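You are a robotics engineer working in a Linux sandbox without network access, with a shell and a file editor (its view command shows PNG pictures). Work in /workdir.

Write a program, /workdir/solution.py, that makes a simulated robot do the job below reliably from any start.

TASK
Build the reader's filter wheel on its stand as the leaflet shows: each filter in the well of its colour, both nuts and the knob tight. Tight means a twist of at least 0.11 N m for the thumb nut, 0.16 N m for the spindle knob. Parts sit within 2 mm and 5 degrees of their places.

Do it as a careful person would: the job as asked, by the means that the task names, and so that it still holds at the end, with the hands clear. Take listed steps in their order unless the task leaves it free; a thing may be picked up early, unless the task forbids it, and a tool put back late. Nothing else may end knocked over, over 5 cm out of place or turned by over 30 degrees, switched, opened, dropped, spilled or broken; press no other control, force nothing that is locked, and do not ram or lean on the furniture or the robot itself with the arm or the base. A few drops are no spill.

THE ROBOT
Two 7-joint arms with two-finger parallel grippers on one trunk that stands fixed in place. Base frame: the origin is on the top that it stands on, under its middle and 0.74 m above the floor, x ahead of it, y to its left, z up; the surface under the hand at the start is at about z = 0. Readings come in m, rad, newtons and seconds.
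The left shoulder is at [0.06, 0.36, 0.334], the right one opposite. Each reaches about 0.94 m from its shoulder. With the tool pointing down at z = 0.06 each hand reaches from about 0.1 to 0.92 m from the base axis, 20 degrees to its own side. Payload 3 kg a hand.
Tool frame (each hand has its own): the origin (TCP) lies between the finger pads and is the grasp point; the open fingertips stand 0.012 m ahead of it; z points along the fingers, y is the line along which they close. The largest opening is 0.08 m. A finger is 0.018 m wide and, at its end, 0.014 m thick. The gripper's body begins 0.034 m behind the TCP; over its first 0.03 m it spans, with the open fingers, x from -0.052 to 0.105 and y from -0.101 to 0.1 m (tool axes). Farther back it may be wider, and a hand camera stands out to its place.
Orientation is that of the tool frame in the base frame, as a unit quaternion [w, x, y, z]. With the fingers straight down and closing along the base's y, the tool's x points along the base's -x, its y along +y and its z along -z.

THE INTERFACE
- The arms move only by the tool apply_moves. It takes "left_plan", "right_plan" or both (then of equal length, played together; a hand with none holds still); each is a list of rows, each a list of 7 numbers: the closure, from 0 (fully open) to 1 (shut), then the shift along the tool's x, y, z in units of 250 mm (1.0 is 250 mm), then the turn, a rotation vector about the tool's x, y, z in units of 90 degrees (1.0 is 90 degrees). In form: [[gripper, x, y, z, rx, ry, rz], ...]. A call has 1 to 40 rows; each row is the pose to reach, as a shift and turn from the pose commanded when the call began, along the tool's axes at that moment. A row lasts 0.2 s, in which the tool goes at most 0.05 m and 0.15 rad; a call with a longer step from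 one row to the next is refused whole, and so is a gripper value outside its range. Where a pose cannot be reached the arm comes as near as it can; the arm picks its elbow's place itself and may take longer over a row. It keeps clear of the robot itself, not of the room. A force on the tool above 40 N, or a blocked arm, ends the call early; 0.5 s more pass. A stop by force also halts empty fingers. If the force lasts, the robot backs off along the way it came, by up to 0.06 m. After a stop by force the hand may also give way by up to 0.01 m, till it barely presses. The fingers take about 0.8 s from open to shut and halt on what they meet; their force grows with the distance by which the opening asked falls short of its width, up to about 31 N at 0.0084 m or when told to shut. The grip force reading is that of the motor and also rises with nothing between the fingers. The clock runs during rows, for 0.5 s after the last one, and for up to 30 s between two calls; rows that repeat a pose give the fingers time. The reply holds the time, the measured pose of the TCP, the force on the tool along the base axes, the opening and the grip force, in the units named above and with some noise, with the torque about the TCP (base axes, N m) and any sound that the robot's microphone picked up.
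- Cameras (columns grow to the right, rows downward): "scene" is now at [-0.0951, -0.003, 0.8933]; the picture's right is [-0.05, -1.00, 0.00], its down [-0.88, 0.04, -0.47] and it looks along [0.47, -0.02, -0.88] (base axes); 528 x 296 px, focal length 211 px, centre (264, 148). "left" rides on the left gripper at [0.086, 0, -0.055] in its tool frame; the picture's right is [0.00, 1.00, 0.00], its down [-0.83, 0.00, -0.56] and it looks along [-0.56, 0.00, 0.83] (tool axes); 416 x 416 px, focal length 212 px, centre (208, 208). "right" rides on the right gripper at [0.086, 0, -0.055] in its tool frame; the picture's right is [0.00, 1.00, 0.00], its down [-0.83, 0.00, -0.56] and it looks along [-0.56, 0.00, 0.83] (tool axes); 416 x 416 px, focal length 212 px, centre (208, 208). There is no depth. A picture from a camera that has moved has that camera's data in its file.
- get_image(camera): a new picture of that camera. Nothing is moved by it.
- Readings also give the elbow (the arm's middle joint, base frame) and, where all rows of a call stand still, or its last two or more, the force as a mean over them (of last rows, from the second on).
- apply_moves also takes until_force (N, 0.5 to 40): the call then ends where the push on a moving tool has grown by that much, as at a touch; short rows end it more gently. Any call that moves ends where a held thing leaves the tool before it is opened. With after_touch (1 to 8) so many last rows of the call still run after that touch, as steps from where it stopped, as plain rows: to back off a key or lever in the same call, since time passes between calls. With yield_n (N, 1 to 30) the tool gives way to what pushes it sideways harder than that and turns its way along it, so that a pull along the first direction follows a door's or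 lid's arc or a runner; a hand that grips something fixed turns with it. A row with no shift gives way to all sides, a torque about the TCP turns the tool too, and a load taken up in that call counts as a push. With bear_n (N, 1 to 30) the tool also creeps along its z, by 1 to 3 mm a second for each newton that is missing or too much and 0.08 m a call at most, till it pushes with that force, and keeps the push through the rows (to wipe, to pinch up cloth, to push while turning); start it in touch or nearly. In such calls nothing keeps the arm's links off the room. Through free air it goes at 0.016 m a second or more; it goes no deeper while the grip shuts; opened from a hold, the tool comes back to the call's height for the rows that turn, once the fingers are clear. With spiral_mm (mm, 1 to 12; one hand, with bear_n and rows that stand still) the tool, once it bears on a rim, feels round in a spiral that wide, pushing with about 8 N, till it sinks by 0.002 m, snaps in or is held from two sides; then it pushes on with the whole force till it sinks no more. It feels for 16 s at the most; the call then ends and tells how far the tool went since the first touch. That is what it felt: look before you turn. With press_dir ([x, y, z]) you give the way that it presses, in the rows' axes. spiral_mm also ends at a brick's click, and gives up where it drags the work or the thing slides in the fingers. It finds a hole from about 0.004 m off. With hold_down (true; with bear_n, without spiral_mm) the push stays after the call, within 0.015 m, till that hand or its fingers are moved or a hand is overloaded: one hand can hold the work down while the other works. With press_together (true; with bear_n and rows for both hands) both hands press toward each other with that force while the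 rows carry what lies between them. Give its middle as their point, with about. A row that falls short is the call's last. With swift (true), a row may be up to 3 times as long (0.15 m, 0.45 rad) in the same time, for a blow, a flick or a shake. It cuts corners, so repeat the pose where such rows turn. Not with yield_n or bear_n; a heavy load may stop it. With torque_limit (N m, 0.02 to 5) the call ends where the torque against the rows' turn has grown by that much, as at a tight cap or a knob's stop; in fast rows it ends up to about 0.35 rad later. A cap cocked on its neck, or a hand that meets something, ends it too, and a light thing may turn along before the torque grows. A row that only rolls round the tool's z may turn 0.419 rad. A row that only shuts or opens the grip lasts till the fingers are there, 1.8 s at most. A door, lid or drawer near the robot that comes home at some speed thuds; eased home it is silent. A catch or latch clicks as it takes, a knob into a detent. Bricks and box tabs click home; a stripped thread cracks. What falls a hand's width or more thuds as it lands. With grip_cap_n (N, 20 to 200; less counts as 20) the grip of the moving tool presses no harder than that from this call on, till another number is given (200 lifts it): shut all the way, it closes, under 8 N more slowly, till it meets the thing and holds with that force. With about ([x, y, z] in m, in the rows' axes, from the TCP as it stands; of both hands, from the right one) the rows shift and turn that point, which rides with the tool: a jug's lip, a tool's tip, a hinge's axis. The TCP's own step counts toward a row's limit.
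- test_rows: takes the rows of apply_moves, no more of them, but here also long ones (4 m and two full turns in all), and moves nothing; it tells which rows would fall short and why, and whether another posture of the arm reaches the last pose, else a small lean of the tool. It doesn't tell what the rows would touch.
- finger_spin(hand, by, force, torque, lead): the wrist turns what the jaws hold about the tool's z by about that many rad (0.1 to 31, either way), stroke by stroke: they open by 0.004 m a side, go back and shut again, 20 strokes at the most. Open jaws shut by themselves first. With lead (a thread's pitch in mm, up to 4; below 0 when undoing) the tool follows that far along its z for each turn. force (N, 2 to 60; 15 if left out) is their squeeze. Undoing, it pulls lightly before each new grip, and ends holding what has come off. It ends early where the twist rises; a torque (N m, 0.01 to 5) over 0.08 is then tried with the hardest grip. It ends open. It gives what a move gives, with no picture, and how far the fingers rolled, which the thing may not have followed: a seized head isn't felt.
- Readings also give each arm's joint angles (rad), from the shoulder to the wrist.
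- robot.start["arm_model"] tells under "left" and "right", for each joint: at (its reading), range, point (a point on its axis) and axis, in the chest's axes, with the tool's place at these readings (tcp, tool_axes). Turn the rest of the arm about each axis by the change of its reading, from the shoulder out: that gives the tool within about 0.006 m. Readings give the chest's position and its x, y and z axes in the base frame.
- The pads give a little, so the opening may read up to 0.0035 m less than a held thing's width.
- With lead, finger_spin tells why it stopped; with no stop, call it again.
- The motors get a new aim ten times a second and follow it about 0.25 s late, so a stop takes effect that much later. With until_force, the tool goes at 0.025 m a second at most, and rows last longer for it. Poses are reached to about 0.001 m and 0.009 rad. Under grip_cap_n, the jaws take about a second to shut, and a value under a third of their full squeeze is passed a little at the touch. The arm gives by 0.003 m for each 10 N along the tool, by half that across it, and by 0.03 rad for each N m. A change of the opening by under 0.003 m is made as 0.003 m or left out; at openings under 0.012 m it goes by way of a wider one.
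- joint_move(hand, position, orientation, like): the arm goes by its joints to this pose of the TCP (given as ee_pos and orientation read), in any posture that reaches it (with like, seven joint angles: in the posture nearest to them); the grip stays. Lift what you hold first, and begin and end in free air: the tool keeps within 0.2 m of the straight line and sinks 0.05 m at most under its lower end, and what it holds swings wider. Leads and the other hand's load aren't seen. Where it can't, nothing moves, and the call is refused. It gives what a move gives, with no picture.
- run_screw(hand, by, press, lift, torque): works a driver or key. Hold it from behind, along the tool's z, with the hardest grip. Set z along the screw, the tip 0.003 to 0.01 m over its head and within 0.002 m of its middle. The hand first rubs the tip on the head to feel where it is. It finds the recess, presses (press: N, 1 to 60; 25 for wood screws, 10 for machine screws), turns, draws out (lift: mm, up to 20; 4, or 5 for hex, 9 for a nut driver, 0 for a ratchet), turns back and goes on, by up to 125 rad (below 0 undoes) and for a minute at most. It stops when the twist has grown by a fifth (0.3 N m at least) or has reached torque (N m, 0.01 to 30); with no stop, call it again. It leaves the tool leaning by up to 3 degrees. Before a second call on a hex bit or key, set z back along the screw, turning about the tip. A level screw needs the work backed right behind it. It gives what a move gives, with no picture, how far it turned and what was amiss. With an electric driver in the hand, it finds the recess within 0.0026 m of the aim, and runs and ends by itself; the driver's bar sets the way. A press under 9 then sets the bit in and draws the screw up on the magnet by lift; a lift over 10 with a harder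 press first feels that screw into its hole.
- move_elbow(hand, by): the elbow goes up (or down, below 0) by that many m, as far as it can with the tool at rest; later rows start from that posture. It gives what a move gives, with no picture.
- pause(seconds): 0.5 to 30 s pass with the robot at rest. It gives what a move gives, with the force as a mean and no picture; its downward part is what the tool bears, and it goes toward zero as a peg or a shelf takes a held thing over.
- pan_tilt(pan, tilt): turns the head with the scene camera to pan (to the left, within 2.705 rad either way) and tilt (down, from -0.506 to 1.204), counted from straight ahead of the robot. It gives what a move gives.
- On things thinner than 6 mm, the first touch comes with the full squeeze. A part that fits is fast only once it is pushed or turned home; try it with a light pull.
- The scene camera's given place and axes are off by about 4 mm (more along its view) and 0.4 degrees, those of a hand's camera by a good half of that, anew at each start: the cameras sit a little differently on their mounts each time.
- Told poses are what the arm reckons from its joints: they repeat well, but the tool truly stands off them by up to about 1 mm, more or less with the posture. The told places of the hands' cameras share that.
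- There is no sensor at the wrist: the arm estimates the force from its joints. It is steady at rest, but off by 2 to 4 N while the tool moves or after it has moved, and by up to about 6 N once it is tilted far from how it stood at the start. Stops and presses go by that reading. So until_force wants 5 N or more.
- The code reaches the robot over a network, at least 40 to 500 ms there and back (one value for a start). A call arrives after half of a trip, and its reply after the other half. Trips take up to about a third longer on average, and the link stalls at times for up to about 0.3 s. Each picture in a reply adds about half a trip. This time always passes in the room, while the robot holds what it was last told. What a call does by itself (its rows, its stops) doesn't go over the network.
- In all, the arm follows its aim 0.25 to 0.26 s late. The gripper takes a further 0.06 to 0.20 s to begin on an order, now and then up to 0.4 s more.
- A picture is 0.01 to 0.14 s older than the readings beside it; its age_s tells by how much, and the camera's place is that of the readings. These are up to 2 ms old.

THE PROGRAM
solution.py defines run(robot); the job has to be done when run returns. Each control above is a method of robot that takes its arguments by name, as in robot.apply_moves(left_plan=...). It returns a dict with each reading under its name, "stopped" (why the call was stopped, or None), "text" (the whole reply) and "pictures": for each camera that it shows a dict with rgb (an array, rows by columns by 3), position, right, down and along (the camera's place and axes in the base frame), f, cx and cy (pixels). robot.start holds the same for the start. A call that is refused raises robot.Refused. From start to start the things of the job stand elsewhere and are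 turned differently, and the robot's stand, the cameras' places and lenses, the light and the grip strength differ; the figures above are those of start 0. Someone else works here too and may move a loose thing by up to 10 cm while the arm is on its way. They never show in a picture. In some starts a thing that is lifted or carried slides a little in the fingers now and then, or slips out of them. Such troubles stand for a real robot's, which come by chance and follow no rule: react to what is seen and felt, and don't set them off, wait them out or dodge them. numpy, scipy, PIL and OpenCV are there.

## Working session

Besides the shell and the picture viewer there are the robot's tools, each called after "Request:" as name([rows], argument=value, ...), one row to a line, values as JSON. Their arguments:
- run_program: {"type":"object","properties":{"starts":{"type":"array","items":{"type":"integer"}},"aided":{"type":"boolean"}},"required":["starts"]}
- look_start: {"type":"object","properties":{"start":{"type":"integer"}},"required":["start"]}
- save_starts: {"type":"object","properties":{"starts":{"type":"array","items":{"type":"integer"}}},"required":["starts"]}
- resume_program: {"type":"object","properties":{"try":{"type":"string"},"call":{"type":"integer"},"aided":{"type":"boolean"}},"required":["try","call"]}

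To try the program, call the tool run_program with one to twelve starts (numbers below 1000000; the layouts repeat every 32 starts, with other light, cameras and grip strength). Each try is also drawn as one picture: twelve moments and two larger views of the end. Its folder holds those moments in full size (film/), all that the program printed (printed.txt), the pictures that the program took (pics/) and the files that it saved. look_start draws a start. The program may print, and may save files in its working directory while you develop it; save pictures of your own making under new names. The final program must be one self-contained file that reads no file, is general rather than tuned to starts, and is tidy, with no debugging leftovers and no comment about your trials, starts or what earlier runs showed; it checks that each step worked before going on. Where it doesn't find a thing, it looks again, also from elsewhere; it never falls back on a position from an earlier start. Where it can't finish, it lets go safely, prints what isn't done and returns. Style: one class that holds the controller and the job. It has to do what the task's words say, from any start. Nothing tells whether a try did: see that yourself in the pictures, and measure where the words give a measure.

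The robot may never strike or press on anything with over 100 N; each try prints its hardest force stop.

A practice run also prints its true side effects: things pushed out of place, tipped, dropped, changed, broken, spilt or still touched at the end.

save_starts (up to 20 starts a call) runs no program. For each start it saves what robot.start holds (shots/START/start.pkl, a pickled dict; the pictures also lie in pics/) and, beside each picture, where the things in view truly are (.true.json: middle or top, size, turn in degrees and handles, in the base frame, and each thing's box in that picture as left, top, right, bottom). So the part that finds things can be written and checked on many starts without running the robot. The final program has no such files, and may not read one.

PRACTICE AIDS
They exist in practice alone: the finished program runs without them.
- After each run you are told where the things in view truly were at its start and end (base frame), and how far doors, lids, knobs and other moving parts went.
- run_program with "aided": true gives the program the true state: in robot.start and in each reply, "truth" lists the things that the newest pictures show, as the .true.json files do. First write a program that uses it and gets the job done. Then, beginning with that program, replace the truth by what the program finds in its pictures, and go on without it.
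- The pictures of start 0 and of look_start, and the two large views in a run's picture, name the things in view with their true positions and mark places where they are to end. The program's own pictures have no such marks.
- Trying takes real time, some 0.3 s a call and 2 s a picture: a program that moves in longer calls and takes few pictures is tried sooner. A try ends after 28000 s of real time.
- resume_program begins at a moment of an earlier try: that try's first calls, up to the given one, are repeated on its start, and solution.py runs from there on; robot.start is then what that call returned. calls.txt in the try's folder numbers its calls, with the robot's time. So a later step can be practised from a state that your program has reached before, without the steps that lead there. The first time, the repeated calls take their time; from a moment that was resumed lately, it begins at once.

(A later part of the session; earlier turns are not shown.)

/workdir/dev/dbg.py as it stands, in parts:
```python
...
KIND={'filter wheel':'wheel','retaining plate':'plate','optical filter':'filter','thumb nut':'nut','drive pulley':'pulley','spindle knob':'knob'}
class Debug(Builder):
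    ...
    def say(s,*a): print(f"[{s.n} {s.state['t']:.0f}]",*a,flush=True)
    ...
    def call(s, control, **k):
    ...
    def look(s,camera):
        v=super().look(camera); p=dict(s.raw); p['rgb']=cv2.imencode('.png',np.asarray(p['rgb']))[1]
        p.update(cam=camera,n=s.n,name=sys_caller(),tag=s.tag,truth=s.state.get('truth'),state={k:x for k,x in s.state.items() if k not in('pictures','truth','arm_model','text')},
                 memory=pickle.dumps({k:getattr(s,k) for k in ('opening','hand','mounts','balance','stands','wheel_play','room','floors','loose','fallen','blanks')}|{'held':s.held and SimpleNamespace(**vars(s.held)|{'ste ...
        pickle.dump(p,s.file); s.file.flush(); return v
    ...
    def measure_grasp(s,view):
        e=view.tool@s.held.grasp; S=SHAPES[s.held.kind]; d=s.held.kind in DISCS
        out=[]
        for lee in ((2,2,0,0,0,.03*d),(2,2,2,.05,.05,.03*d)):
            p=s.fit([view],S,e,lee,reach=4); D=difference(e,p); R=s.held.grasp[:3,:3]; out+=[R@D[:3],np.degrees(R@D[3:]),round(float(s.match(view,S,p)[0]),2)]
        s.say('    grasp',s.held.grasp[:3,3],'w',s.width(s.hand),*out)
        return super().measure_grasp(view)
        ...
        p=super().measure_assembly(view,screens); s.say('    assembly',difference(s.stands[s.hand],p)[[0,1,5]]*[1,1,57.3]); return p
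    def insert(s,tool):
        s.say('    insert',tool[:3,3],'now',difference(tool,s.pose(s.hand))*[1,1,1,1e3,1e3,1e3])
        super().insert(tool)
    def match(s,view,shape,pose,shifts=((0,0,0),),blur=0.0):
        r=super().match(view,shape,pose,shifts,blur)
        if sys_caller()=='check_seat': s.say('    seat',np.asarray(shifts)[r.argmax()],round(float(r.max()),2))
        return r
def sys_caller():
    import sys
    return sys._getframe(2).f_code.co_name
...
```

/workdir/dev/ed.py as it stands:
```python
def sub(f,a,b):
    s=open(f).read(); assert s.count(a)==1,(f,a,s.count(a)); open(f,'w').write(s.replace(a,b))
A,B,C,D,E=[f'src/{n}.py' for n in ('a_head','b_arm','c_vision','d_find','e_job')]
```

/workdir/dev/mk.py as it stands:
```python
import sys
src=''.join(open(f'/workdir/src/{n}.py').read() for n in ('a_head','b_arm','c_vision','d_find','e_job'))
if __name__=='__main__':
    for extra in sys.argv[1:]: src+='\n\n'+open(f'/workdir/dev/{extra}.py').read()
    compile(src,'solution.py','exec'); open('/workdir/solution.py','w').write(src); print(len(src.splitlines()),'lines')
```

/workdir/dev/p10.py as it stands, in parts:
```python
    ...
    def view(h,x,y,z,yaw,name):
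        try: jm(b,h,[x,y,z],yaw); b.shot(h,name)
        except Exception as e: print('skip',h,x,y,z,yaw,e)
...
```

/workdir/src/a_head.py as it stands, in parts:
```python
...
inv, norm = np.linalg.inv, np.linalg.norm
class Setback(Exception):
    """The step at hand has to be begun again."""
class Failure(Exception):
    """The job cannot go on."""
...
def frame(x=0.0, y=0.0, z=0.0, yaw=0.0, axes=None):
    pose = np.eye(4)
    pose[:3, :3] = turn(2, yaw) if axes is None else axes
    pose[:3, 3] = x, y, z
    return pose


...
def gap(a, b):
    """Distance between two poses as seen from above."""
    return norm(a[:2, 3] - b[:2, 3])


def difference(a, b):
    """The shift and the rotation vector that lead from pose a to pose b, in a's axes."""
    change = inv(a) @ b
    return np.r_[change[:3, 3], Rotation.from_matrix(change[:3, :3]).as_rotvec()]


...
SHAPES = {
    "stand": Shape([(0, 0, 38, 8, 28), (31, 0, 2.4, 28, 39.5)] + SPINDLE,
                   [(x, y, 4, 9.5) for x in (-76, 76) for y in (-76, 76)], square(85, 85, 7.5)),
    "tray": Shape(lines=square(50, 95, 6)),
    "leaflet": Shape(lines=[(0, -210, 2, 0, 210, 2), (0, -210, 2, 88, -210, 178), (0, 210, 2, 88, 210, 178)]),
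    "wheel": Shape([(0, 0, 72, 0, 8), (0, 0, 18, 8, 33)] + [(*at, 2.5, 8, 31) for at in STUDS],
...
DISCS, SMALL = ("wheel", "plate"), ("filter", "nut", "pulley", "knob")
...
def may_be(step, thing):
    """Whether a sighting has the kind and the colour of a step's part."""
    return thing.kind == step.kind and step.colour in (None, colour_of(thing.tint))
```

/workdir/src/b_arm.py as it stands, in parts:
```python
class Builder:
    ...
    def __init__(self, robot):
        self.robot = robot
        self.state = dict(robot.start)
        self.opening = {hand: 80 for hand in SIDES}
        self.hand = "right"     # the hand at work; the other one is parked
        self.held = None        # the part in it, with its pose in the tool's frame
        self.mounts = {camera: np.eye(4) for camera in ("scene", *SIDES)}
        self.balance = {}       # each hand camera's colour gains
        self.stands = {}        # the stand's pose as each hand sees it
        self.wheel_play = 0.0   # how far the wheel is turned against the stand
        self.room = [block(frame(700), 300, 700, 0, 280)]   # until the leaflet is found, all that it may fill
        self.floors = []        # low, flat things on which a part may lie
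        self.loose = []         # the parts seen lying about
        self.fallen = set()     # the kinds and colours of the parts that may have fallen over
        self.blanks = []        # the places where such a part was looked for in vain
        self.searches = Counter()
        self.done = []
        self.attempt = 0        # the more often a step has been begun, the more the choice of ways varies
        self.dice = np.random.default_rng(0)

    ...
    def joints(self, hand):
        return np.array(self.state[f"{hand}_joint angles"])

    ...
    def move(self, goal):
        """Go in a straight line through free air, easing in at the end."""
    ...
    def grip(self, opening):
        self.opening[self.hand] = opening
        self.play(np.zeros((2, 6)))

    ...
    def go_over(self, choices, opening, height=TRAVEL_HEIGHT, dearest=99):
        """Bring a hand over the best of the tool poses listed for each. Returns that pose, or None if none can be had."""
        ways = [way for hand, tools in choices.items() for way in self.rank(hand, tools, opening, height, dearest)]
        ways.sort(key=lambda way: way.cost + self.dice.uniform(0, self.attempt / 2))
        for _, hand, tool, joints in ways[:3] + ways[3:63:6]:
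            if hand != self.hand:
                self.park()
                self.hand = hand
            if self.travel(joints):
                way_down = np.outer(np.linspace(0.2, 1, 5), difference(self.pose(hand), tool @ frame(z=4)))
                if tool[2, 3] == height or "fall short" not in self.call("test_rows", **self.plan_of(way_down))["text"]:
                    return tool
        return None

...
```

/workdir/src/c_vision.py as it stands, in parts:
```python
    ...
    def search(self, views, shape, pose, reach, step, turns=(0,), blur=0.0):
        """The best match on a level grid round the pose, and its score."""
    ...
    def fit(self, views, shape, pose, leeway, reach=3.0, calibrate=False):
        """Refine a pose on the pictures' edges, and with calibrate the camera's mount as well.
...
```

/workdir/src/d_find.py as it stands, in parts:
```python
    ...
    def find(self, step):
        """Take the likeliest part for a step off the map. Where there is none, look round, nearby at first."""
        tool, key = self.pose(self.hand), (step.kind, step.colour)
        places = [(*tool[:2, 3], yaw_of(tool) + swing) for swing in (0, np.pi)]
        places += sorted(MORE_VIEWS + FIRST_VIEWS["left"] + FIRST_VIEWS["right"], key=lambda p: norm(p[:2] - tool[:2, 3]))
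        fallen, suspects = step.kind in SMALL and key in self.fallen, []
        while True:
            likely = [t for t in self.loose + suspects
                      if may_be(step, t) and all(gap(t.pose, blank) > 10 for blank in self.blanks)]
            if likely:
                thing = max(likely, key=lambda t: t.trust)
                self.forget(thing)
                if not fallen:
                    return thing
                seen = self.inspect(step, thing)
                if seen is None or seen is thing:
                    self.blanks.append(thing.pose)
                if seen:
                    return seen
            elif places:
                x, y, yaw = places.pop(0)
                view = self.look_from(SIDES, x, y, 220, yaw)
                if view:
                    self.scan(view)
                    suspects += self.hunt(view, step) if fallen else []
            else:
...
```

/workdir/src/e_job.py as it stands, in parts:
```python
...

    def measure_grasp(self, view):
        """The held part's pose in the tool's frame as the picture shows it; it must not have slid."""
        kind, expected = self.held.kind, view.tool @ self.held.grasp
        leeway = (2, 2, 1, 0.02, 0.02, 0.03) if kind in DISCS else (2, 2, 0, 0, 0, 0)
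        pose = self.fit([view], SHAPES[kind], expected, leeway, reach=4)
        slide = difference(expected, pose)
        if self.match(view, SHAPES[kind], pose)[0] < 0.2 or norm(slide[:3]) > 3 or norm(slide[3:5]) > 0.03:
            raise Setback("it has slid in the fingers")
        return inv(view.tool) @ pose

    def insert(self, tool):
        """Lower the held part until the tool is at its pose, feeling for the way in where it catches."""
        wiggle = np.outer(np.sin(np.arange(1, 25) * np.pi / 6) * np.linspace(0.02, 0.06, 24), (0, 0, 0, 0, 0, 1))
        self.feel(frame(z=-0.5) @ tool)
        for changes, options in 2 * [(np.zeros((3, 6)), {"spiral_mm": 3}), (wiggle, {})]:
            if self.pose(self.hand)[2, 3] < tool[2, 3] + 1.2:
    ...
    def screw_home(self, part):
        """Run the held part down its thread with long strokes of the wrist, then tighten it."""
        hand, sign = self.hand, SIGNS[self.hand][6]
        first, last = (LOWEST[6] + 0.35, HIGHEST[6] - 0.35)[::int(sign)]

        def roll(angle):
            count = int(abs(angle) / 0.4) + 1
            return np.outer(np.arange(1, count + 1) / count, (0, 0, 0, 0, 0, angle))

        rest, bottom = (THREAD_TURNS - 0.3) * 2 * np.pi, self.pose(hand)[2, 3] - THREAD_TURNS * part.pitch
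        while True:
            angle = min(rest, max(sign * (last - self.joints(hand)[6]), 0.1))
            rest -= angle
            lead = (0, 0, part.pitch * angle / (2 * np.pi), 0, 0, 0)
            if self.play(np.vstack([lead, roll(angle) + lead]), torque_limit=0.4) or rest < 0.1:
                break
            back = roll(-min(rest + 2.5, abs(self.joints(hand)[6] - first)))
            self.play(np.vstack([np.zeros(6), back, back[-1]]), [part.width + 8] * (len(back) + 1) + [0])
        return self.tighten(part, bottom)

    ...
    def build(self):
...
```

```bash
cd /workdir && cat > /tmp/e3.py <<'E'
exec(open('dev/ed.py').read())
s=open(E).read()
a=s.index('    def measure_grasp(self'); b=s.index('    def insert(')
s=s[:a]+'''    def measure_grasp(self, view):
        """The held part's pose in the tool's frame as the picture shows it; it must not have slid far.

        Only of a disc does one picture tell the height and the tilt as well.
        """
        shape, expected = SHAPES[self.held.kind], view.tool @ self.held.grasp
        drops, leeway = (6, (2, 2, 1, 0.02, 0.02, 0.03)) if self.held.kind in DISCS else (1, (2, 2, 0, 0, 0, 0))
        finds = [self.search([view], shape, frame(z=-drop) @ expected, 2, 0.5, blur=0.7) for drop in range(drops)]
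        pose = self.fit([view], shape, max(finds, key=lambda find: find[1])[0], leeway, reach=2.5)
        slide = difference(expected, pose)
        if self.match(view, shape, pose)[0] < 0.25 or norm(slide[:2]) > 4 or norm(slide[3:5]) > 0.03:
            raise Setback("it has slid in the fingers")
        return inv(view.tool) @ pose

'''+s[b:]
open(E,'w').write(s)
sub(B,"self.dice.uniform(0, self.attempt / 2)","self.dice.uniform(0, self.attempt)")
E
python3 /tmp/e3.py; cat > dev/z11.py <<'E'
import re,glob,numpy as np
for f in sorted(glob.glob('runs/01[679]_*/printed.txt')+glob.glob('runs/02[3-9]_*/printed.txt')):
    tag='';R={}
    for l in open(f):
        m=re.search(r'== (.*)',l)
        if m: tag=m.group(1)
        if 'torque_limit' in l:
            F=np.array(re.search(r'F \[(.*?)\]',l).group(1).split(','),float); R.setdefault(tag,[]).append(F)
            if 'stopped' in l: print('    ',l[:12],l.split('|')[1][:80].strip())
    print(f[5:16],*[f"{k[:11]}: {np.hypot(*np.array(v)[:,:2].T).mean():.1f}/{np.hypot(*np.array(v)[:,:2].T).max():.1f} z{np.array(v)[:,2].min():.0f},{np.array(v)[:,2].max():.0f}" for k,v in R.items()],sep=' | ')
E
python3 dev/z11.py; grep -E "^\[(2[0-9][0-9]|30[0-9]) " runs/023_start38/printed.txt | grep -E "inspect|->|stopped in|reach|hunt" | head -20 | cut -c1-170;  grep -A14 -B3 "slipped" runs/023_start38/printed.txt | cut -c1-170 | grep -v label
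```

```text
016_start0/
     [392 726]    stopped in row 4 (right hand): the torque grew by the amount asked; the command
     [420 850]    stopped in row 4 (left hand): the torque grew by the amount asked; the commande
     [479 1044]   stopped in row 11 (right hand): the torque grew by the amount asked; the comman
016_start13 | thumb nut 1: 2.1/2.6 z0,4 | thumb nut 2: 1.9/3.4 z-1,2 | spindle kno: 1.7/3.3 z0,2
     [463 822]    stopped in row 11 (left hand): the torque grew by the amount asked; the command
     [486 914]    stopped in row 4 (left hand): the torque grew by the amount asked; the commande
016_start3/ | thumb nut 1: 0.9/1.1 z0,5 | thumb nut 2: 1.1/1.1 z1,2 | spindle kno: 1.6/3.4 z-1,4
     [537 945]    stopped in row 12 (left hand): the torque grew by the amount asked; the command
     [574 1119]   stopped in row 4 (left hand): the torque grew by the amount asked; the commande
     [625 1354]   stopped in row 5 (right hand): the torque grew by the amount asked; the command
016_start7/ | thumb nut 1: 1.3/2.2 z0,1 | thumb nut 2: 2.2/2.2 z-1,-1 | spindle kno: 2.5/5.3 z0,5
017_start14 | thumb nut 1: 4.1/8.4 z-2,3 | thumb nut 2: 3.3/5.4 z-2,2 | spindle kno: 2.6/3.7 z-0,4
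017_start4/ | thumb nut 1: 0.9/2.1 z0,6 | thumb nut 2: 1.4/2.1 z0,2 | spindle kno: 3.4/6.0 z0,4
017_start5/ | thumb nut 1: 3.3/5.9 z1,4
017_start6/ | thumb nut 1: 0.9/1.6 z0,3
019_start1/ | thumb nut 1: 2.3/5.4 z1,3 | thumb nut 2: 2.1/6.0 z-2,1 | spindle kno: 4.5/7.2 z-1,3
019_start2/ | thumb nut 1: 1.1/1.8 z-0,3 | thumb nut 2: 1.1/1.6 z-1,4
     [449 753]    stopped in row 9 (right hand): the torque grew by the amount asked; the command
019_start37 | thumb nut 1: 5.1/8.2 z-1,4 | thumb nut 2: 1.3/2.1 z-1,3 | spindle kno: 2.4/4.0 z-0,2
019_start38
023_start11 | thumb nut 1: 2.2/4.7 z-1,3 | thumb nut 2: 3.4/6.2 z-1,3 | spindle kno: 3.5/5.3 z-0,5
     [391 714]    stopped in row 12 (left hand): the force on the tool passed its limit at 40 N (
023_start2/ | thumb nut 1: 4.9/8.9 z-1,4 | thumb nut 2: 1.0/1.4 z-0,5 | spindle kno: 7.3/9.7 z-1,1
023_start38 | thumb nut 1: 2.2/3.7 z-0,4 | thumb nut 2: 4.8/7.6 z-0,5 | spindle kno: 2.4/3.9 z1,2
023_start8/ | thumb nut 1: 11.5/13.7 z-1,7 | thumb nut 2: 1.9/3.5 z-1,3 | spindle kno: 3.2/6.2 z-2,2
[205 364]   reach right [136.42  15.81  19.5 ] yaw -2.62 lean 0.00 tip 0 True w 25 op 39 [ 2.57 -0.17 -1.28  2.77 -0.38  0.45 -2.02]
[223 392]   reach right [ 97.04 -58.85  17.5 ] yaw 0.26 lean 0.50 tip 0 False w 25 op 39 [ 2.3  -0.12 -1.2   2.72  0.35  0.83  0.58]
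[238 416]   reach right [180.46 149.57  19.5 ] yaw 0.79 lean -0.00 tip 0 True w 25 op 39 [ 0.79  0.3   0.53  2.31 -0.28  0.58  0.74]
[248 429]     hunt [217.4  89. ] 6.1s 
[248 429]    inspect filter tip0 orange [217.9  96.1  -0. ] yaw 0 score 0.91 TRUE [('filter', [217.0, 95.0, 7.0], 153.0, 0)]
[268 465]    -> filter tip0 orange [217.6  95.7   0. ] yaw 0 score 0.87 TRUE [('filter', [217.0, 95.0, 7.0], 153.0, 0)]
[270 468]   reach right [217.65  95.66  19.5 ] yaw -1.57 lean -0.00 tip 0 True w 25 op 39 [ 0.78  0.19  0.44  2.46 -0.16  0.52 -3.36]
[288 494]   reach right [ 441.27 -173.95   19.5 ] yaw 0.26 lean -0.00 tip 0 True w 25 op 39 [ 0.58  0.04 -0.12  2.65  0.02  0.45  0.18]
[306 520]   reach right [ 312.5  -429.69   17.5 ] yaw -0.26 lean 0.35 tip 0 False w 25 op 39 [-0.27 -0.13  0.    2.79 -0.    0.83 -0.01]
[243 422]     sight filter 0 orange 0.45/24 [180.45 150.16] yaw 30.1 score 0.84 tcp [181.7 150.1  19.9]
[246 427]    posture off [-0.17  0.28  0.38 -0.34 -0.15  0.07  0.96]
[246 427]      joint_move {'hand': 'right', 'position': [0.2597718920749734, -0.05127587175785081, 0.1300000000000019], 'orientation': [0.0027020440725361713, 0.745916586
orange filter: it slipped out of the fingers; trying again.
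[246 427] == orange filter
[248 429]     hunt [217.4  89. ] 6.1s 
         filter tip0 orange [217.9  96.1  -0. ] yaw 0 score 0.91 TRUE [('filter', [217.0, 95.0, 7.0], 153.0, 0)] 
         filter tip0 orange [254.8 -48.3  36. ] yaw 0 score 0.81 TRUE []
[248 429]    inspect filter tip0 orange [217.9  96.1  -0. ] yaw 0 score 0.91 TRUE [('filter', [217.0, 95.0, 7.0], 153.0, 0)]
[268 465]    -> filter tip0 orange [217.6  95.7   0. ] yaw 0 score 0.87 TRUE [('filter', [217.0, 95.0, 7.0], 153.0, 0)]
[270 468]   reach right [217.65  95.66  19.5 ] yaw -1.57 lean -0.00 tip 0 True w 25 op 39 [ 0.78  0.19  0.44  2.46 -0.16  0.52 -3.36]
[271 468]     sight filter 0 orange 0.32/21 [217.79  95.45] yaw 0.0 score 0.76 tcp [217.9  95.7 130.2]
[273 472]     sight filter 0 orange 0.29/22 [217.49  95.61] yaw 0.0 score 0.89 tcp [218.1  95.2  43.1]
[274 474]      apply_moves {'until_force': 15} [217.   96.3  20.1] F [0.5, -0.7, 1.0] T -0.04 w 0.0395  |  
```

```bash
cd /workdir && sed -n '/== thumb nut 1/,/== thumb nut 2/p' runs/023_start8/printed.txt | tail -24 | cut -c1-175 | sed "s/apply_moves //"; ls runs/023_start2; grep -nE "^ *(38[89]|39[01])[ :.]" runs/023_start2/calls.txt | cut -c1-400
```

```text
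[259 376] == thumb nut 1
[261 378]   reach left [473.27 -28.5   16.5 ] yaw 0.00 lean 0.00 tip 0 True w 20 op 34 [ 0.73  0.36  0.03  2.16 -0.02  0.62  0.76]
[262 378]     sight nut 0 yellow 0.30/42 [473.97 -28.04] yaw 0.0 score 0.77 tcp [473.  -28.6 129.1]
[264 381]     sight nut 0 yellow 0.31/44 [473.84 -28.31] yaw 0.0 score 0.82 tcp [474. -28.  41.]
[265 383]      {'until_force': 15} [474.5 -28.7  16.3] F [-1.5, -2.5, 3.4] T 0.05 w 0.034  |  
[266 383]     sight nut 0 yellow 0.30/45 [474.17 -28.16] yaw 0.0 score 0.76 tcp [474.5 -28.7  16.3]
[272 389]     grasp [ 0.33  0.   16.3 ] w 18.599999999999998 [ 1.27 -0.26  0.  ] [ 0.  0. -0.] 0.65 [-0.3  -0.1   1.15] [0.35 0.57 0.  ] 0.69
[272 389]     assembly [-0.37 -0.03  0.68]
[273 390]     insert [333.58 -18.94  69.1 ] now [  0.15  -0.73 -11.8    3.87  -1.    -4.46]
[274 392]      {'until_force': 15} [333.4 -18.8  69.6] F [-3.6, 0.2, 4.6] T -0.08 w 0.0186  |  
[275 396]      {'torque_limit': 0.4} [330.7 -16.   68.8] F [-12.0, 6.2, 6.8] T 0.01 w 0.0188  |  
[277 406]      {'torque_limit': 0.4} [330.5 -16.   66.5] F [-10.0, 5.9, 0.1] T 0.04 w 0.0188  |  
[279 414]      {'torque_limit': 0.4} [330.8 -16.9  66.1] F [-8.1, 4.1, -0.3] T 0.03 w 0.0188  |  
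[281 422]      {'torque_limit': 0.4} [330.5 -15.8  65.5] F [-9.6, 4.7, 3.7] T 0.03 w 0.0192  |  
[283 430]      {'torque_limit': 0.4} [330.5 -15.8  64.7] F [-11.0, 7.9, 0.0] T -0.02 w 0.0188  |  
[285 439]      {'torque_limit': 0.4} [330.4 -15.7  64.5] F [-11.1, 8.0, 3.0] T -0.02 w 0.0192  |  
[287 447]      {'torque_limit': 0.4} [330.6 -16.3  63.8] F [-9.5, 2.4, -1.0] T -0.14 w 0.0188  |  
[289 455]      {'torque_limit': 0.4} [330.5 -16.   63.4] F [-9.2, 8.3, 1.7] T -0.07 w 0.0192  |  
[291 461]      {'torque_limit': 0.4} [331.4 -19.6  63.6] F [-7.8, -4.0, 1.4] T -0.15 w 0.0188  |  
[292 476]      finger_spin {'hand': 'left', 'by': 8, 'force': 30, 'lead': 0.01, 'torque': 0.14300000000000002} [330.5 -17.5  63. ] F [-0.5, -1.9, -0.2] T 0.05 w 0.0298 1.571 |
[293 487]      finger_spin {'hand': 'left', 'by': 8, 'force': 30, 'lead': 0.01, 'torque': 0.14300000000000002} [329.7 -17.6  62.9] F [0.3, -2.9, 0.7] T -0.16 w 0.0298 0.035 | 
[296 489]     assembly [ 0.23 -0.06  0.27]
[296 489]     seat [0.  0.  0.5] 0.64
[296 489] == thumb nut 2
calls.txt
film
film.png
pics
printed.txt
shots.pkl
solution.py
388:388 701.9 s apply_moves
389:389 705.8 s apply_moves
390:390 710.9 s apply_moves
391:391 713.9 s apply_moves
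```

```bash
cd /workdir && cat > /tmp/e4.py <<'E'
exec(open('dev/ed.py').read())
sub(E,'''            back = roll(-min(rest + 2.5, abs(self.joints(hand)[6] - first)))
''','''            # A hand that stands off the thread's axis feels a push toward it.
            push = (self.state[f"{hand}_force"] @ self.pose(hand)[:3, :3])[:2]
            back = np.vstack([np.zeros(6), roll(-min(rest + 2.5, abs(self.joints(hand)[6] - first)))])
            back[:, :2] = 0.18 * push.clip(-12, 12) * (norm(push) > 4)
''')
sub(D,'''            likely = [t for t in self.loose + suspects
                      if may_be(step, t) and all(gap(t.pose, blank) > 10 for blank in self.blanks)]
''','''            likely = [t for t in self.loose + suspects
                      if may_be(step, t) and sum(doubt for pose, doubt in self.doubts if gap(t.pose, pose) < 10) < 1]
''')
sub(D,'''                if seen is None or seen is thing:
                    self.blanks.append(thing.pose)
''','''                self.doubts.append((thing.pose, 0.5 if seen else 1))
''')
sub(D,"self.blanks = []","self.doubts = []")
sub(E,"self.blanks = []","self.doubts = []")
sub(B,"        self.blanks = []        # the places where such a part was looked for in vain\n","        self.doubts = []        # the places where such a part was looked for, each with the doubt that it is there\n")
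sub('dev/dbg.py',"'blanks'","'doubts'")
E
python3 /tmp/e4.py; cat > dev/p16.py <<'E'
class Chaos(Debug):
    CAP=2300
    def survey(s,pan):
        super().survey(pan)
        s.rng=np.random.default_rng(int(abs(s.stands['left'][0,3])*1000))
        s.todo={int(s.rng.choice([1,2,3])),int(s.rng.choice([4,4,5])),int(s.rng.choice([6,7,8]))}|set(s.rng.choice([9,10,12,13],2,replace=False).tolist())
        s.say('drops',s.todo)
    def carry_over(s,places):
        r=super().carry_over(places)
        if r is not None and sys_caller()=='mount' and len(s.done) in s.todo:
            s.todo.remove(len(s.done)); d=s.rng.uniform(-25,25,2)
            s.move(frame(*d)@s.pose(s.hand)); held=s.held; s.held=None
            s.grip(held.width+10); s.call('pause',seconds=1); s.look(s.hand)
            s.say('DROPPED',held.step.name,s.pose(s.hand)[:3,3],[(KIND[u['name']],(np.array(u['centre'])*1000).round().tolist(),u['tilt']) for u in s.state['truth'] if KIND.get(u['name'])==held.kind and (held.kind!='filter' or abs(u['centre'][2]-.038)>.002 and u['centre'][2]>.009 or u['tilt']>3)])
            s.fallen.add((held.kind,held.step.colour)); s.opening[s.hand]=40
            raise Setback('dropped on purpose')
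        return r
    def assemble(s,step):
        if s.attempt==0: s.t0=s.state['t']
        if s.state['t']>s.t0+650: raise Failure('too long')
        return super().assemble(step)
def run(robot):
    Chaos(robot).build()
E
python3 dev/mk.py dbg p16
```

```text
1414 lines
```

Request:
run_program(starts=[0,9,10,12], aided=true)

```text
start 0: the program ran to its end; ended at 2176 s after 1291 calls; force stops 0; side effects: none; picture: runs/024_start0/film.png
truly, at the start (base frame, m): filter wheel middle [0.262, 0.15, 0.017], turned 157.0 degrees; optical filter middle [0.191, -0.1, 0.007], turned 121.0 degrees; optical filter middle [0.423, -0.268, 0.007], turned -132.0 degrees; optical filter middle [0.198, -0.247, 0.007], turned 71.0 degrees; optical filter middle [0.453, -0.189, 0.007], turned 47.0 degrees; optical filter middle [0.244, -0.454, 0.007], turned -144.0 degrees; optical filter middle [0.429, -0.36, 0.007], turned 171.0 degrees; optical filter middle [0.199, -0.339, 0.007], turned 50.0 degrees; optical filter middle [0.461, -0.093, 0.007], turned -24.0 degrees; retaining plate middle [0.535, 0.355, 0.008], turned 68.0 degrees; drive pulley middle [0.548, -0.372, 0.007], turned -92.0 degrees; thumb nut middle [0.424, 0.087, 0.007], turned -12.0 degrees; thumb nut middle [0.469, -0.003, 0.007], turned -77.0 degrees; spindle knob middle [0.414, -0.476, 0.01], turned -120.0 degrees; filter holder middle [0.305, -0.28, 0.004], turned -90.0 degrees; leaflet middle [0.617, -0.042, 0.133], turned -88.0 degrees
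truly, at the end (base frame, m): filter wheel middle [0.33, -0.055, 0.045], turned -90.0 degrees; optical filter middle [0.378, -0.075, 0.038], turned 59.0 degrees; optical filter middle [0.35, -0.103, 0.038], turned 178.0 degrees; optical filter middle [0.31, -0.103, 0.038], turned 32.0 degrees; retaining plate middle [0.331, -0.055, 0.053], turned 89.0 degrees; drive pulley middle [0.345, -0.096, 0.063], turned 86.0 degrees; thumb nut middle [0.33, -0.118, 0.055], turned -105.0 degrees; spindle knob middle [0.414, -0.476, 0.01], turned -120.0 degrees; filter holder middle [0.305, -0.28, 0.004], turned -90.0 degrees
    pulley tip0 white [329.4 -57.7  48. ] yaw 0 score 0.57 TRUE [('wheel', [330.0, -55.0, 45.0], -90.0, 0), ('plate', [331.0, -55.0, 53.0], 89.0, 0)] 
         pulley tip1 white [351.4 -97.6  48. ] yaw 147 score 0.55 TRUE [('filter', [350.0, -103.0, 38.0], 178.0, 0), ('pulley', [345.0, -96.0, 63.0], 86.0, 157)] 
         pulley tip1 white [351.4 -97.7  48. ] yaw 147 score 0.55 TRUE [('filter', [350.0, -103.0, 38.0], 178.0, 0), ('pulley', [345.0, -96.0, 63.0], 86.0, 157)]
[1173 1944]    inspect pulley tip1 white [190.5  63.6  -0. ] yaw 1 score 0.41 TRUE []
[1193 1974]    -> None
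[1195 1979]     hunt [219.8   0.3] 3.1s 
         pulley tip1 white [ 248.8 -100.8    8. ] yaw -1 score 0.60 TRUE [] 
         pulley tip0 white [326.2 -57.2  48. ] yaw -0 score 0.55 TRUE [('wheel', [330.0, -55.0, 45.0], -90.0, 0), ('plate', [331.0, -55.0, 53.0], 89.0, 0)] 
         pulley tip0 white [347.9 -95.4  48. ] yaw -0 score 0.51 TRUE [('filter', [350.0, -103.0, 38.0], 178.0, 0), ('pulley', [345.0, -96.0, 63.0], 86.0, 157)]
[1195 1979]    inspect pulley tip1 white [ 248.8 -100.8    8. ] yaw -1 score 0.60 TRUE []
[1216 2013]    -> None
[1218 2016]     hunt [259.7 -30. ] 1.8s 
         pulley tip0 white [329.4 -57.3  48. ] yaw -0 score 0.58 TRUE [('wheel', [330.0, -55.0, 45.0], -90.0, 0), ('plate', [331.0, -55.0, 53.0], 89.0, 0)] 
         pulley tip0 white [348.  -96.2  48. ] yaw 0 score 0.81 TRUE [('filter', [350.0, -103.0, 38.0], 178.0, 0), ('pulley', [345.0, -96.0, 63.0], 86.0, 157)]
[1221 2026]     hunt [ 419.8 -200.4] 2.1s 
         pulley tip1 white [ 427.1 -167.6    0. ] yaw -175 score 0.39 TRUE [] 
         pulley tip0 white [341.6 -92.9  48. ] yaw 0 score 0.70 TRUE [('filter', [350.0, -103.0, 38.0], 178.0, 0), ('pulley', [345.0, -96.0, 63.0], 86.0, 157)]
[1221 2026]    inspect pulley tip1 white [ 427.1 -167.6    0. ] yaw -175 score 0.39 TRUE []
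[1242 2059]    -> None
[1245 2065]     hunt [ 420.  -199.7] 1.9s
[1248 2074]     hunt [ 219.6 -199.8] 1.9s
[1251 2084]     hunt [ 219.7 -200.6] 1.7s
[1254 2094]     hunt [ 400.2 -380.1] 1.5s 
         pulley tip1 white [ 307.4 -367.9    7. ] yaw -90 score 0.72 TRUE []
[1254 2094]    inspect pulley tip1 white [ 307.4 -367.9    7. ] yaw -90 score 0.72 TRUE []
[1280 2139]    -> None
[1284 2150]     hunt [ 419.4 -399.8] 2.1s
[1286 2161]     hunt [ 420.1 -449.8] 1.5s
[1288 2169]     hunt [ 419.9 -449.9] 1.6s
drive pulley: the drive pulley is nowhere to be seen; trying again.
Stopped: too long. Not done: drive pulley, spindle knob.

start 9: the program ran to its end; ended at 1136 s after 591 calls; force stops 0; side effects: none; picture: runs/024_start9/film.png
truly, at the start (base frame, m): filter wheel middle [0.225, 0.262, 0.017], turned 170.0 degrees; optical filter middle [0.428, -0.394, 0.007], turned -104.0 degrees; optical filter middle [0.48, 0.009, 0.007], turned -52.0 degrees; optical filter middle [0.398, -0.484, 0.007], turned 64.0 degrees; retaining plate middle [0.437, 0.32, 0.008], turned 173.0 degrees; drive pulley middle [0.453, -0.08, 0.007], turned -170.0 degrees; thumb nut middle [0.471, -0.208, 0.007], turned 55.0 degrees; spindle knob middle [0.494, -0.286, 0.01], turned 86.0 degrees; leaflet middle [0.634, -0.055, 0.133], turned -90.0 degrees
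truly, at the end (base frame, m): filter wheel middle [0.33, -0.055, 0.045], turned -90.0 degrees; optical filter middle [0.378, -0.075, 0.038], turned 162.0 degrees; optical filter middle [0.35, -0.103, 0.038], turned 58.0 degrees; optical filter middle [0.311, -0.103, 0.038], turned -7.0 degrees; retaining plate middle [0.32, -0.055, 0.066], turned 95.0 degrees; drive pulley middle [0.453, -0.08, 0.007], turned -170.0 degrees; thumb nut middle [0.471, -0.208, 0.007], turned 55.0 degrees; spindle knob middle [0.494, -0.286, 0.01], turned 86.0 degrees; filter holder middle [0.307, -0.28, 0.004], turned -91.0 degrees
-0.22  1.24  0.01] 0.63
[392 611]     assembly [ 0.04  0.39 -0.89]
[393 613]     insert [ 351.22 -102.54   50.5 ] now [  0.43  -0.09 -12.4    2.28   1.99   5.65]
[394 614]      apply_moves {'until_force': 15} [ 351.6 -102.3   51.2] F [-0.1, -0.7, 3.5] T -0.16 w 0.0234  |  
[397 617]     assembly [-0.31  0.16  0.28]
[397 617]     seat [0. 0. 0.] 0.71
[397 617] == green filter
[400 623]   reach left [ 191.79 -102.77   19.5 ] yaw -2.09 lean 0.00 tip 0 True w 25 op 39 [ 0.57  0.22  0.69  2.46 -0.27  0.53 -0.61]
[401 623]     sight filter 0 green 0.25/122 [ 192.92 -103.61] yaw -0.0 score 0.70 tcp [ 192.4 -102.1  130. ]
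[403 627]     sight filter 0 green 0.23/120 [ 193.01 -103.29] yaw -0.0 score 0.52 tcp [ 192.3 -104.7   44.4]
[404 629]      apply_moves {'until_force': 15} [ 193.  -103.5   18.7] F [0.2, -1.8, 1.3] T -0.07 w 0.0396  |  
[405 629]     sight filter 0 green 0.17/121 [ 192.59 -103.87] yaw -0.0 score 0.38 tcp [ 193.  -103.5   18.7]
[411 635]     grasp [-0.59  0.   18.7 ] w 23.599999999999998 [-0.08  0.81  0.  ] [0. 0. 0.] 0.49 [-0.37  0.81  0.37] [-0.56  1.5   0.01] 0.5
[411 635]     assembly [0.03 0.04 0.32]
[412 637]     insert [377.91 -73.65  49.7 ] now [ -0.23   0.18 -11.8   -1.41   4.81   2.86]
[413 638]      apply_moves {'until_force': 15} [378.  -73.5  50.3] F [-0.4, -3.3, 2.9] T -0.04 w 0.0236  |  
[416 641]     assembly [-0.08  0.27  0.36]
[416 641]     seat [0. 0. 1.] 0.52
[416 641] == retaining plate
[418 644]   reach left [438.2  320.64  17.5 ] yaw -1.17 lean -0.00 tip 0 True w 48 op 62 [ 0.09 -0.07  0.02  2.79  0.    0.41 -1.08]
[419 644]     sight plate 0 white 0.00/0 [438.22 320.22] yaw -97.2 score 0.67 tcp [437.9 320.9 130.2]
[421 648]     sight plate 0 white 0.00/0 [437.98 320.42] yaw -97.1 score 0.55 tcp [437.9 320.2  41.4]
[422 650]      apply_moves {'until_force': 15} [438.2 320.1  17.4] F [-0.6, -2.3, -0.6] T -0.04 w 0.0624  |  
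[423 650]     sight plate 0 white 0.00/0 [437.86 320.27] yaw -97.1 score 0.39 tcp [438.2 320.1  17.4]
[431 661] DROPPED retaining plate [345.1 -61.4 130. ] [('plate', [320.0, -55.0, 66.0], 16)]
retaining plate: dropped on purpose; trying again.
[431 661] == retaining plate
retaining plate: the retaining plate is nowhere to be seen; trying again.
[485 821] == retaining plate
retaining plate: the retaining plate is nowhere to be seen; trying again.
[537 973] == retaining plate
Stopped: the retaining plate is nowhere to be seen. Not done: retaining plate, thumb nut 1, thumb nut 2, drive pulley, spindle knob.

start 10: the program ran to its end; ended at 979 s after 611 calls; force stops 0; side effects: none; picture: runs/024_start10/film.png
truly, at the start (base frame, m): filter wheel middle [0.242, 0.275, 0.017], turned 133.0 degrees; optical filter middle [0.375, 0.169, 0.007], turned -152.0 degrees; optical filter middle [0.495, 0.118, 0.007], turned 163.0 degrees; retaining plate middle [0.497, 0.404, 0.008], turned -68.0 degrees; drive pulley middle [0.479, -0.03, 0.007], turned 16.0 degrees; spindle knob middle [0.13, -0.107, 0.01], turned -106.0 degrees; leaflet middle [0.634, 0.045, 0.133], turned -90.0 degrees
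truly, at the end (base frame, m): filter wheel middle [0.33, 0.045, 0.045], turned -91.0 degrees; optical filter middle [0.406, -0.143, 0.007], turned 32.0 degrees; retaining plate middle [0.497, 0.404, 0.008], turned -68.0 degrees; drive pulley middle [0.479, -0.03, 0.007], turned 16.0 degrees; thumb nut middle [0.455, -0.096, 0.007], turned 66.0 degrees; thumb nut middle [0.405, -0.26, 0.007], turned -115.0 degrees; spindle knob middle [0.13, -0.107, 0.01], turned -106.0 degrees; filter holder middle [0.305, -0.18, 0.004], turned -90.0 degrees
   filter tip1 white [297. -36.   8.] yaw 88 score 0.52 TRUE [] 
         filter tip1 white [259.2  32.2  36. ] yaw -15 score 0.55 TRUE [] 
         filter tip0 white [276.8  17.   36. ] yaw 0 score 0.74 TRUE [] 
         filter tip0 white [279.2  57.9  36. ] yaw -0 score 0.70 TRUE [] 
         filter tip0 white [305.4  -6.8  36. ] yaw -0 score 0.80 TRUE [] 
         filter tip0 white [342.3  -7.8  36. ] yaw -0 score 0.63 TRUE [] 
         filter tip1 white [370.4  18.   36. ] yaw 31 score 0.73 TRUE []
[427 690]    inspect filter tip0 white [305.4  -6.8  36. ] yaw -0 score 0.80 TRUE []
[448 725]    -> None
[448 725]    inspect filter tip0 white [276.8  17.   36. ] yaw 0 score 0.74 TRUE []
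[469 753]    -> None
[469 753]    inspect filter tip0 white [279.2  57.9  36. ] yaw -0 score 0.70 TRUE []
[492 794]    -> None
[492 794]    inspect filter tip0 white [342.3  -7.8  36. ] yaw -0 score 0.63 TRUE []
[514 824]    -> None
[514 824]    inspect filter tip1 white [259.2  32.2  36. ] yaw -15 score 0.55 TRUE []
[535 852]    -> None
[535 852]    inspect filter tip1 white [297. -36.   8.] yaw 88 score 0.52 TRUE []
[558 889]    -> None
[558 889]    inspect filter tip0 white [ 279.4 -110.2    7. ] yaw 0 score 0.48 TRUE []
[578 920]    -> None
[578 920]    inspect filter tip0 white [ 21.1 226.3   0. ] yaw -0 score 0.58 TRUE []
[592 943]       label 0.01
[592 943]       label 0.08
[592 943]    -> filter tip0 white [ 22.2 225.3   0. ] yaw 0 score 0.92 TRUE [('filter', [22.0, 226.0, 7.0], 77.0, 0)]
[595 952]   reach right [ 22.98 222.43  17.5 ] yaw 1.83 lean -0.40 tip 0 False w 25 op 39 [ 0.55  0.5   0.89  2.38 -1.23  0.2   0.66]
[596 952]     sight filter 0 white 0.03/69 [ 22.36 225.6 ] yaw 0.0 score 0.83 tcp [ 34.7 176.6 130.2]
[598 955]     sight filter 0 white 0.06/54 [ 21.92 226.03] yaw 0.0 score 0.72 tcp [ 26.  212.5  41.1]
[599 957]      apply_moves {'until_force': 15} [ 22.1 223.4  17.7] F [-0.6, -1.9, 0.7] T 0.09 w 0.0385  |  
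white filter: it has to be taken again with an upright hand; trying again.
[602 960] REFUSED joint_move [ 0.57  0.49  0.87  2.38 -1.23  0.19  0.67] [array([0.19, 0.1 , 0.09]), array([ 0.82,  0.43,  0.42,  2.19, -0.  ,  0.96, -1.8 ])] it found no way there; nothing moved
[607 972]      apply_moves {'until_force': 15} [182.4 179.3  18.4] F [1.4, -0.7, 1.9] T 0.04 w 0.0236  |  
Stopped: too long. Not done: white filter, red filter, orange filter, yellow filter, green filter, retaining plate, thumb nut 1, thumb nut 2, drive pulley, spindle knob.

start 12: the program ran to its end; ended at 1655 s after 900 calls; force stops 0; side effects: none; picture: runs/024_start12/film.png
truly, at the start (base frame, m): filter wheel middle [0.277, 0.279, 0.017], turned 79.0 degrees; optical filter middle [0.417, -0.281, 0.007], turned -17.0 degrees; optical filter middle [0.451, -0.139, 0.007], turned -45.0 degrees; optical filter middle [0.406, -0.337, 0.007], turned 0.0 degrees; optical filter middle [0.158, -0.122, 0.007], turned -82.0 degrees; optical filter middle [0.192, 0.035, 0.007], turned 91.0 degrees; optical filter middle [0.399, -0.179, 0.007], turned -178.0 degrees; optical filter middle [0.134, -0.233, 0.007], turned 136.0 degrees; optical filter middle [0.394, -0.233, 0.007], turned -141.0 degrees; retaining plate middle [0.487, 0.393, 0.008], turned -130.0 degrees; drive pulley middle [0.465, 0.057, 0.007], turned -26.0 degrees; thumb nut middle [0.495, -0.003, 0.007], turned 30.0 degrees; spindle knob middle [0.511, -0.214, 0.01], turned -62.0 degrees; leaflet middle [0.634, 0.045, 0.133], turned -90.0 degrees; filter holder middle [0.305, -0.18, 0.004], turned -90.0 degrees
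truly, at the end (base frame, m): filter wheel middle [0.33, 0.045, 0.045], turned -90.0 degrees; optical filter middle [0.282, 0.065, 0.038], turned 27.0 degrees; optical filter middle [0.31, 0.093, 0.038], turned -38.0 degrees; optical filter middle [0.349, -0.003, 0.038], turned -155.0 degrees; optical filter middle [0.31, -0.003, 0.038], turned -172.0 degrees; optical filter middle [0.282, 0.026, 0.038], turned -133.0 degrees; retaining plate middle [0.342, 0.047, 0.066], turned 89.0 degrees; drive pulley middle [0.465, 0.057, 0.007], turned -26.0 degrees; thumb nut middle [0.495, -0.003, 0.007], turned 30.0 degrees; thumb nut middle [0.184, -0.231, 0.007], turned 36.0 degrees; spindle knob middle [0.511, -0.214, 0.01], turned -62.0 degrees; filter holder middle [0.305, -0.18, 0.004], turned -90.0 degrees
lter
[673 1154]    inspect filter tip0 green [ 420.1 -240.5    0. ] yaw 90 score 9.00 TRUE [('filter', [420.0, -240.0, 7.0], 84.0, 0)]
[693 1179]       label 0.19
[693 1179]       label 0.2
[693 1179]       label 7.37
[693 1179]       label 0.21
[693 1179]    -> filter tip0 green [ 419.9 -240.8    0. ] yaw 90 score 0.75 TRUE [('filter', [420.0, -240.0, 7.0], 84.0, 0)]
[695 1181]   reach right [ 419.93 -240.79   19.5 ] yaw -1.31 lean 0.00 tip 0 True w 25 op 39 [ 0.28 -0.07  0.04  2.79  0.01  0.42  1.62]
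[696 1181]     sight filter 0 green 0.23/137 [ 420.27 -240.9 ] yaw 89.9 score 0.84 tcp [ 420.2 -240.9  129.9]
[698 1184]     sight filter 0 green 0.25/135 [ 420.07 -240.94] yaw 89.9 score 0.78 tcp [ 420.  -241.1   43.5]
[699 1186]      apply_moves {'until_force': 15} [ 420.7 -240.3   19.2] F [0.0, 0.7, -1.8] T 0.03 w 0.0384  |  
[700 1186]     sight filter 0 green 0.27/134 [ 420.13 -241.38] yaw 89.9 score 0.68 tcp [ 420.7 -240.3   19.2]
[706 1192]     grasp [-0.88  0.   19.2 ] w 23.5 [ 1.37 -0.31 -0.  ] [-0. -0.  0.] 0.51 [ 0.59 -0.13  0.51] [-0.85 -0.73  0.01] 0.51
[706 1192]     assembly [ 0.29  0.19 -0.68]
[707 1193]     insert [377.91  24.61  50.2 ] now [  0.32   0.21 -12.6    0.94  -0.05  -4.81]
[708 1195]      apply_moves {'until_force': 15} [377.9  24.3  50.9] F [-0.7, 1.0, 2.3] T 0.1 w 0.0235  |  
[711 1197]     assembly [-0.06  0.01 -0.33]
[711 1197]     seat [0. 0. 0.] 0.54
[711 1197] == retaining plate
[714 1202]   reach left [488.11 395.01  17.5 ] yaw -0.44 lean 0.00 tip 0 True w 48 op 62 [-0.06  0.05 -0.02  2.64  0.    0.45 -0.52]
[715 1202]     sight plate 0 white 0.00/0 [488.53 394.6 ] yaw 139.5 score 0.52 tcp [488.  395.1 130.5]
[717 1205]     sight plate 0 white 0.00/0 [487.99 394.14] yaw 139.6 score 0.37 tcp [488.3 394.4  41.5]
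[718 1207]      apply_moves {'until_force': 15} [488.1 393.9  17. ] F [0.7, -0.8, 2.0] T -0.03 w 0.0627  |  
[719 1207]     sight plate 0 white 0.00/0 [487.82 394.47] yaw 139.6 score 0.33 tcp [488.1 393.9  17. ]
[727 1216] DROPPED retaining plate [342.7  40.3 129.8] [('plate', [342.0, 47.0, 66.0], 17)]
retaining plate: dropped on purpose; trying again.
[727 1216] == retaining plate
retaining plate: the retaining plate is nowhere to be seen; trying again.
[782 1353] == retaining plate
retaining plate: the retaining plate is nowhere to be seen; trying again.
[841 1507] == retaining plate
Stopped: the retaining plate is nowhere to be seen. Not done: retaining plate, thumb nut 1, thumb nut 2, drive pulley, spindle knob.
```

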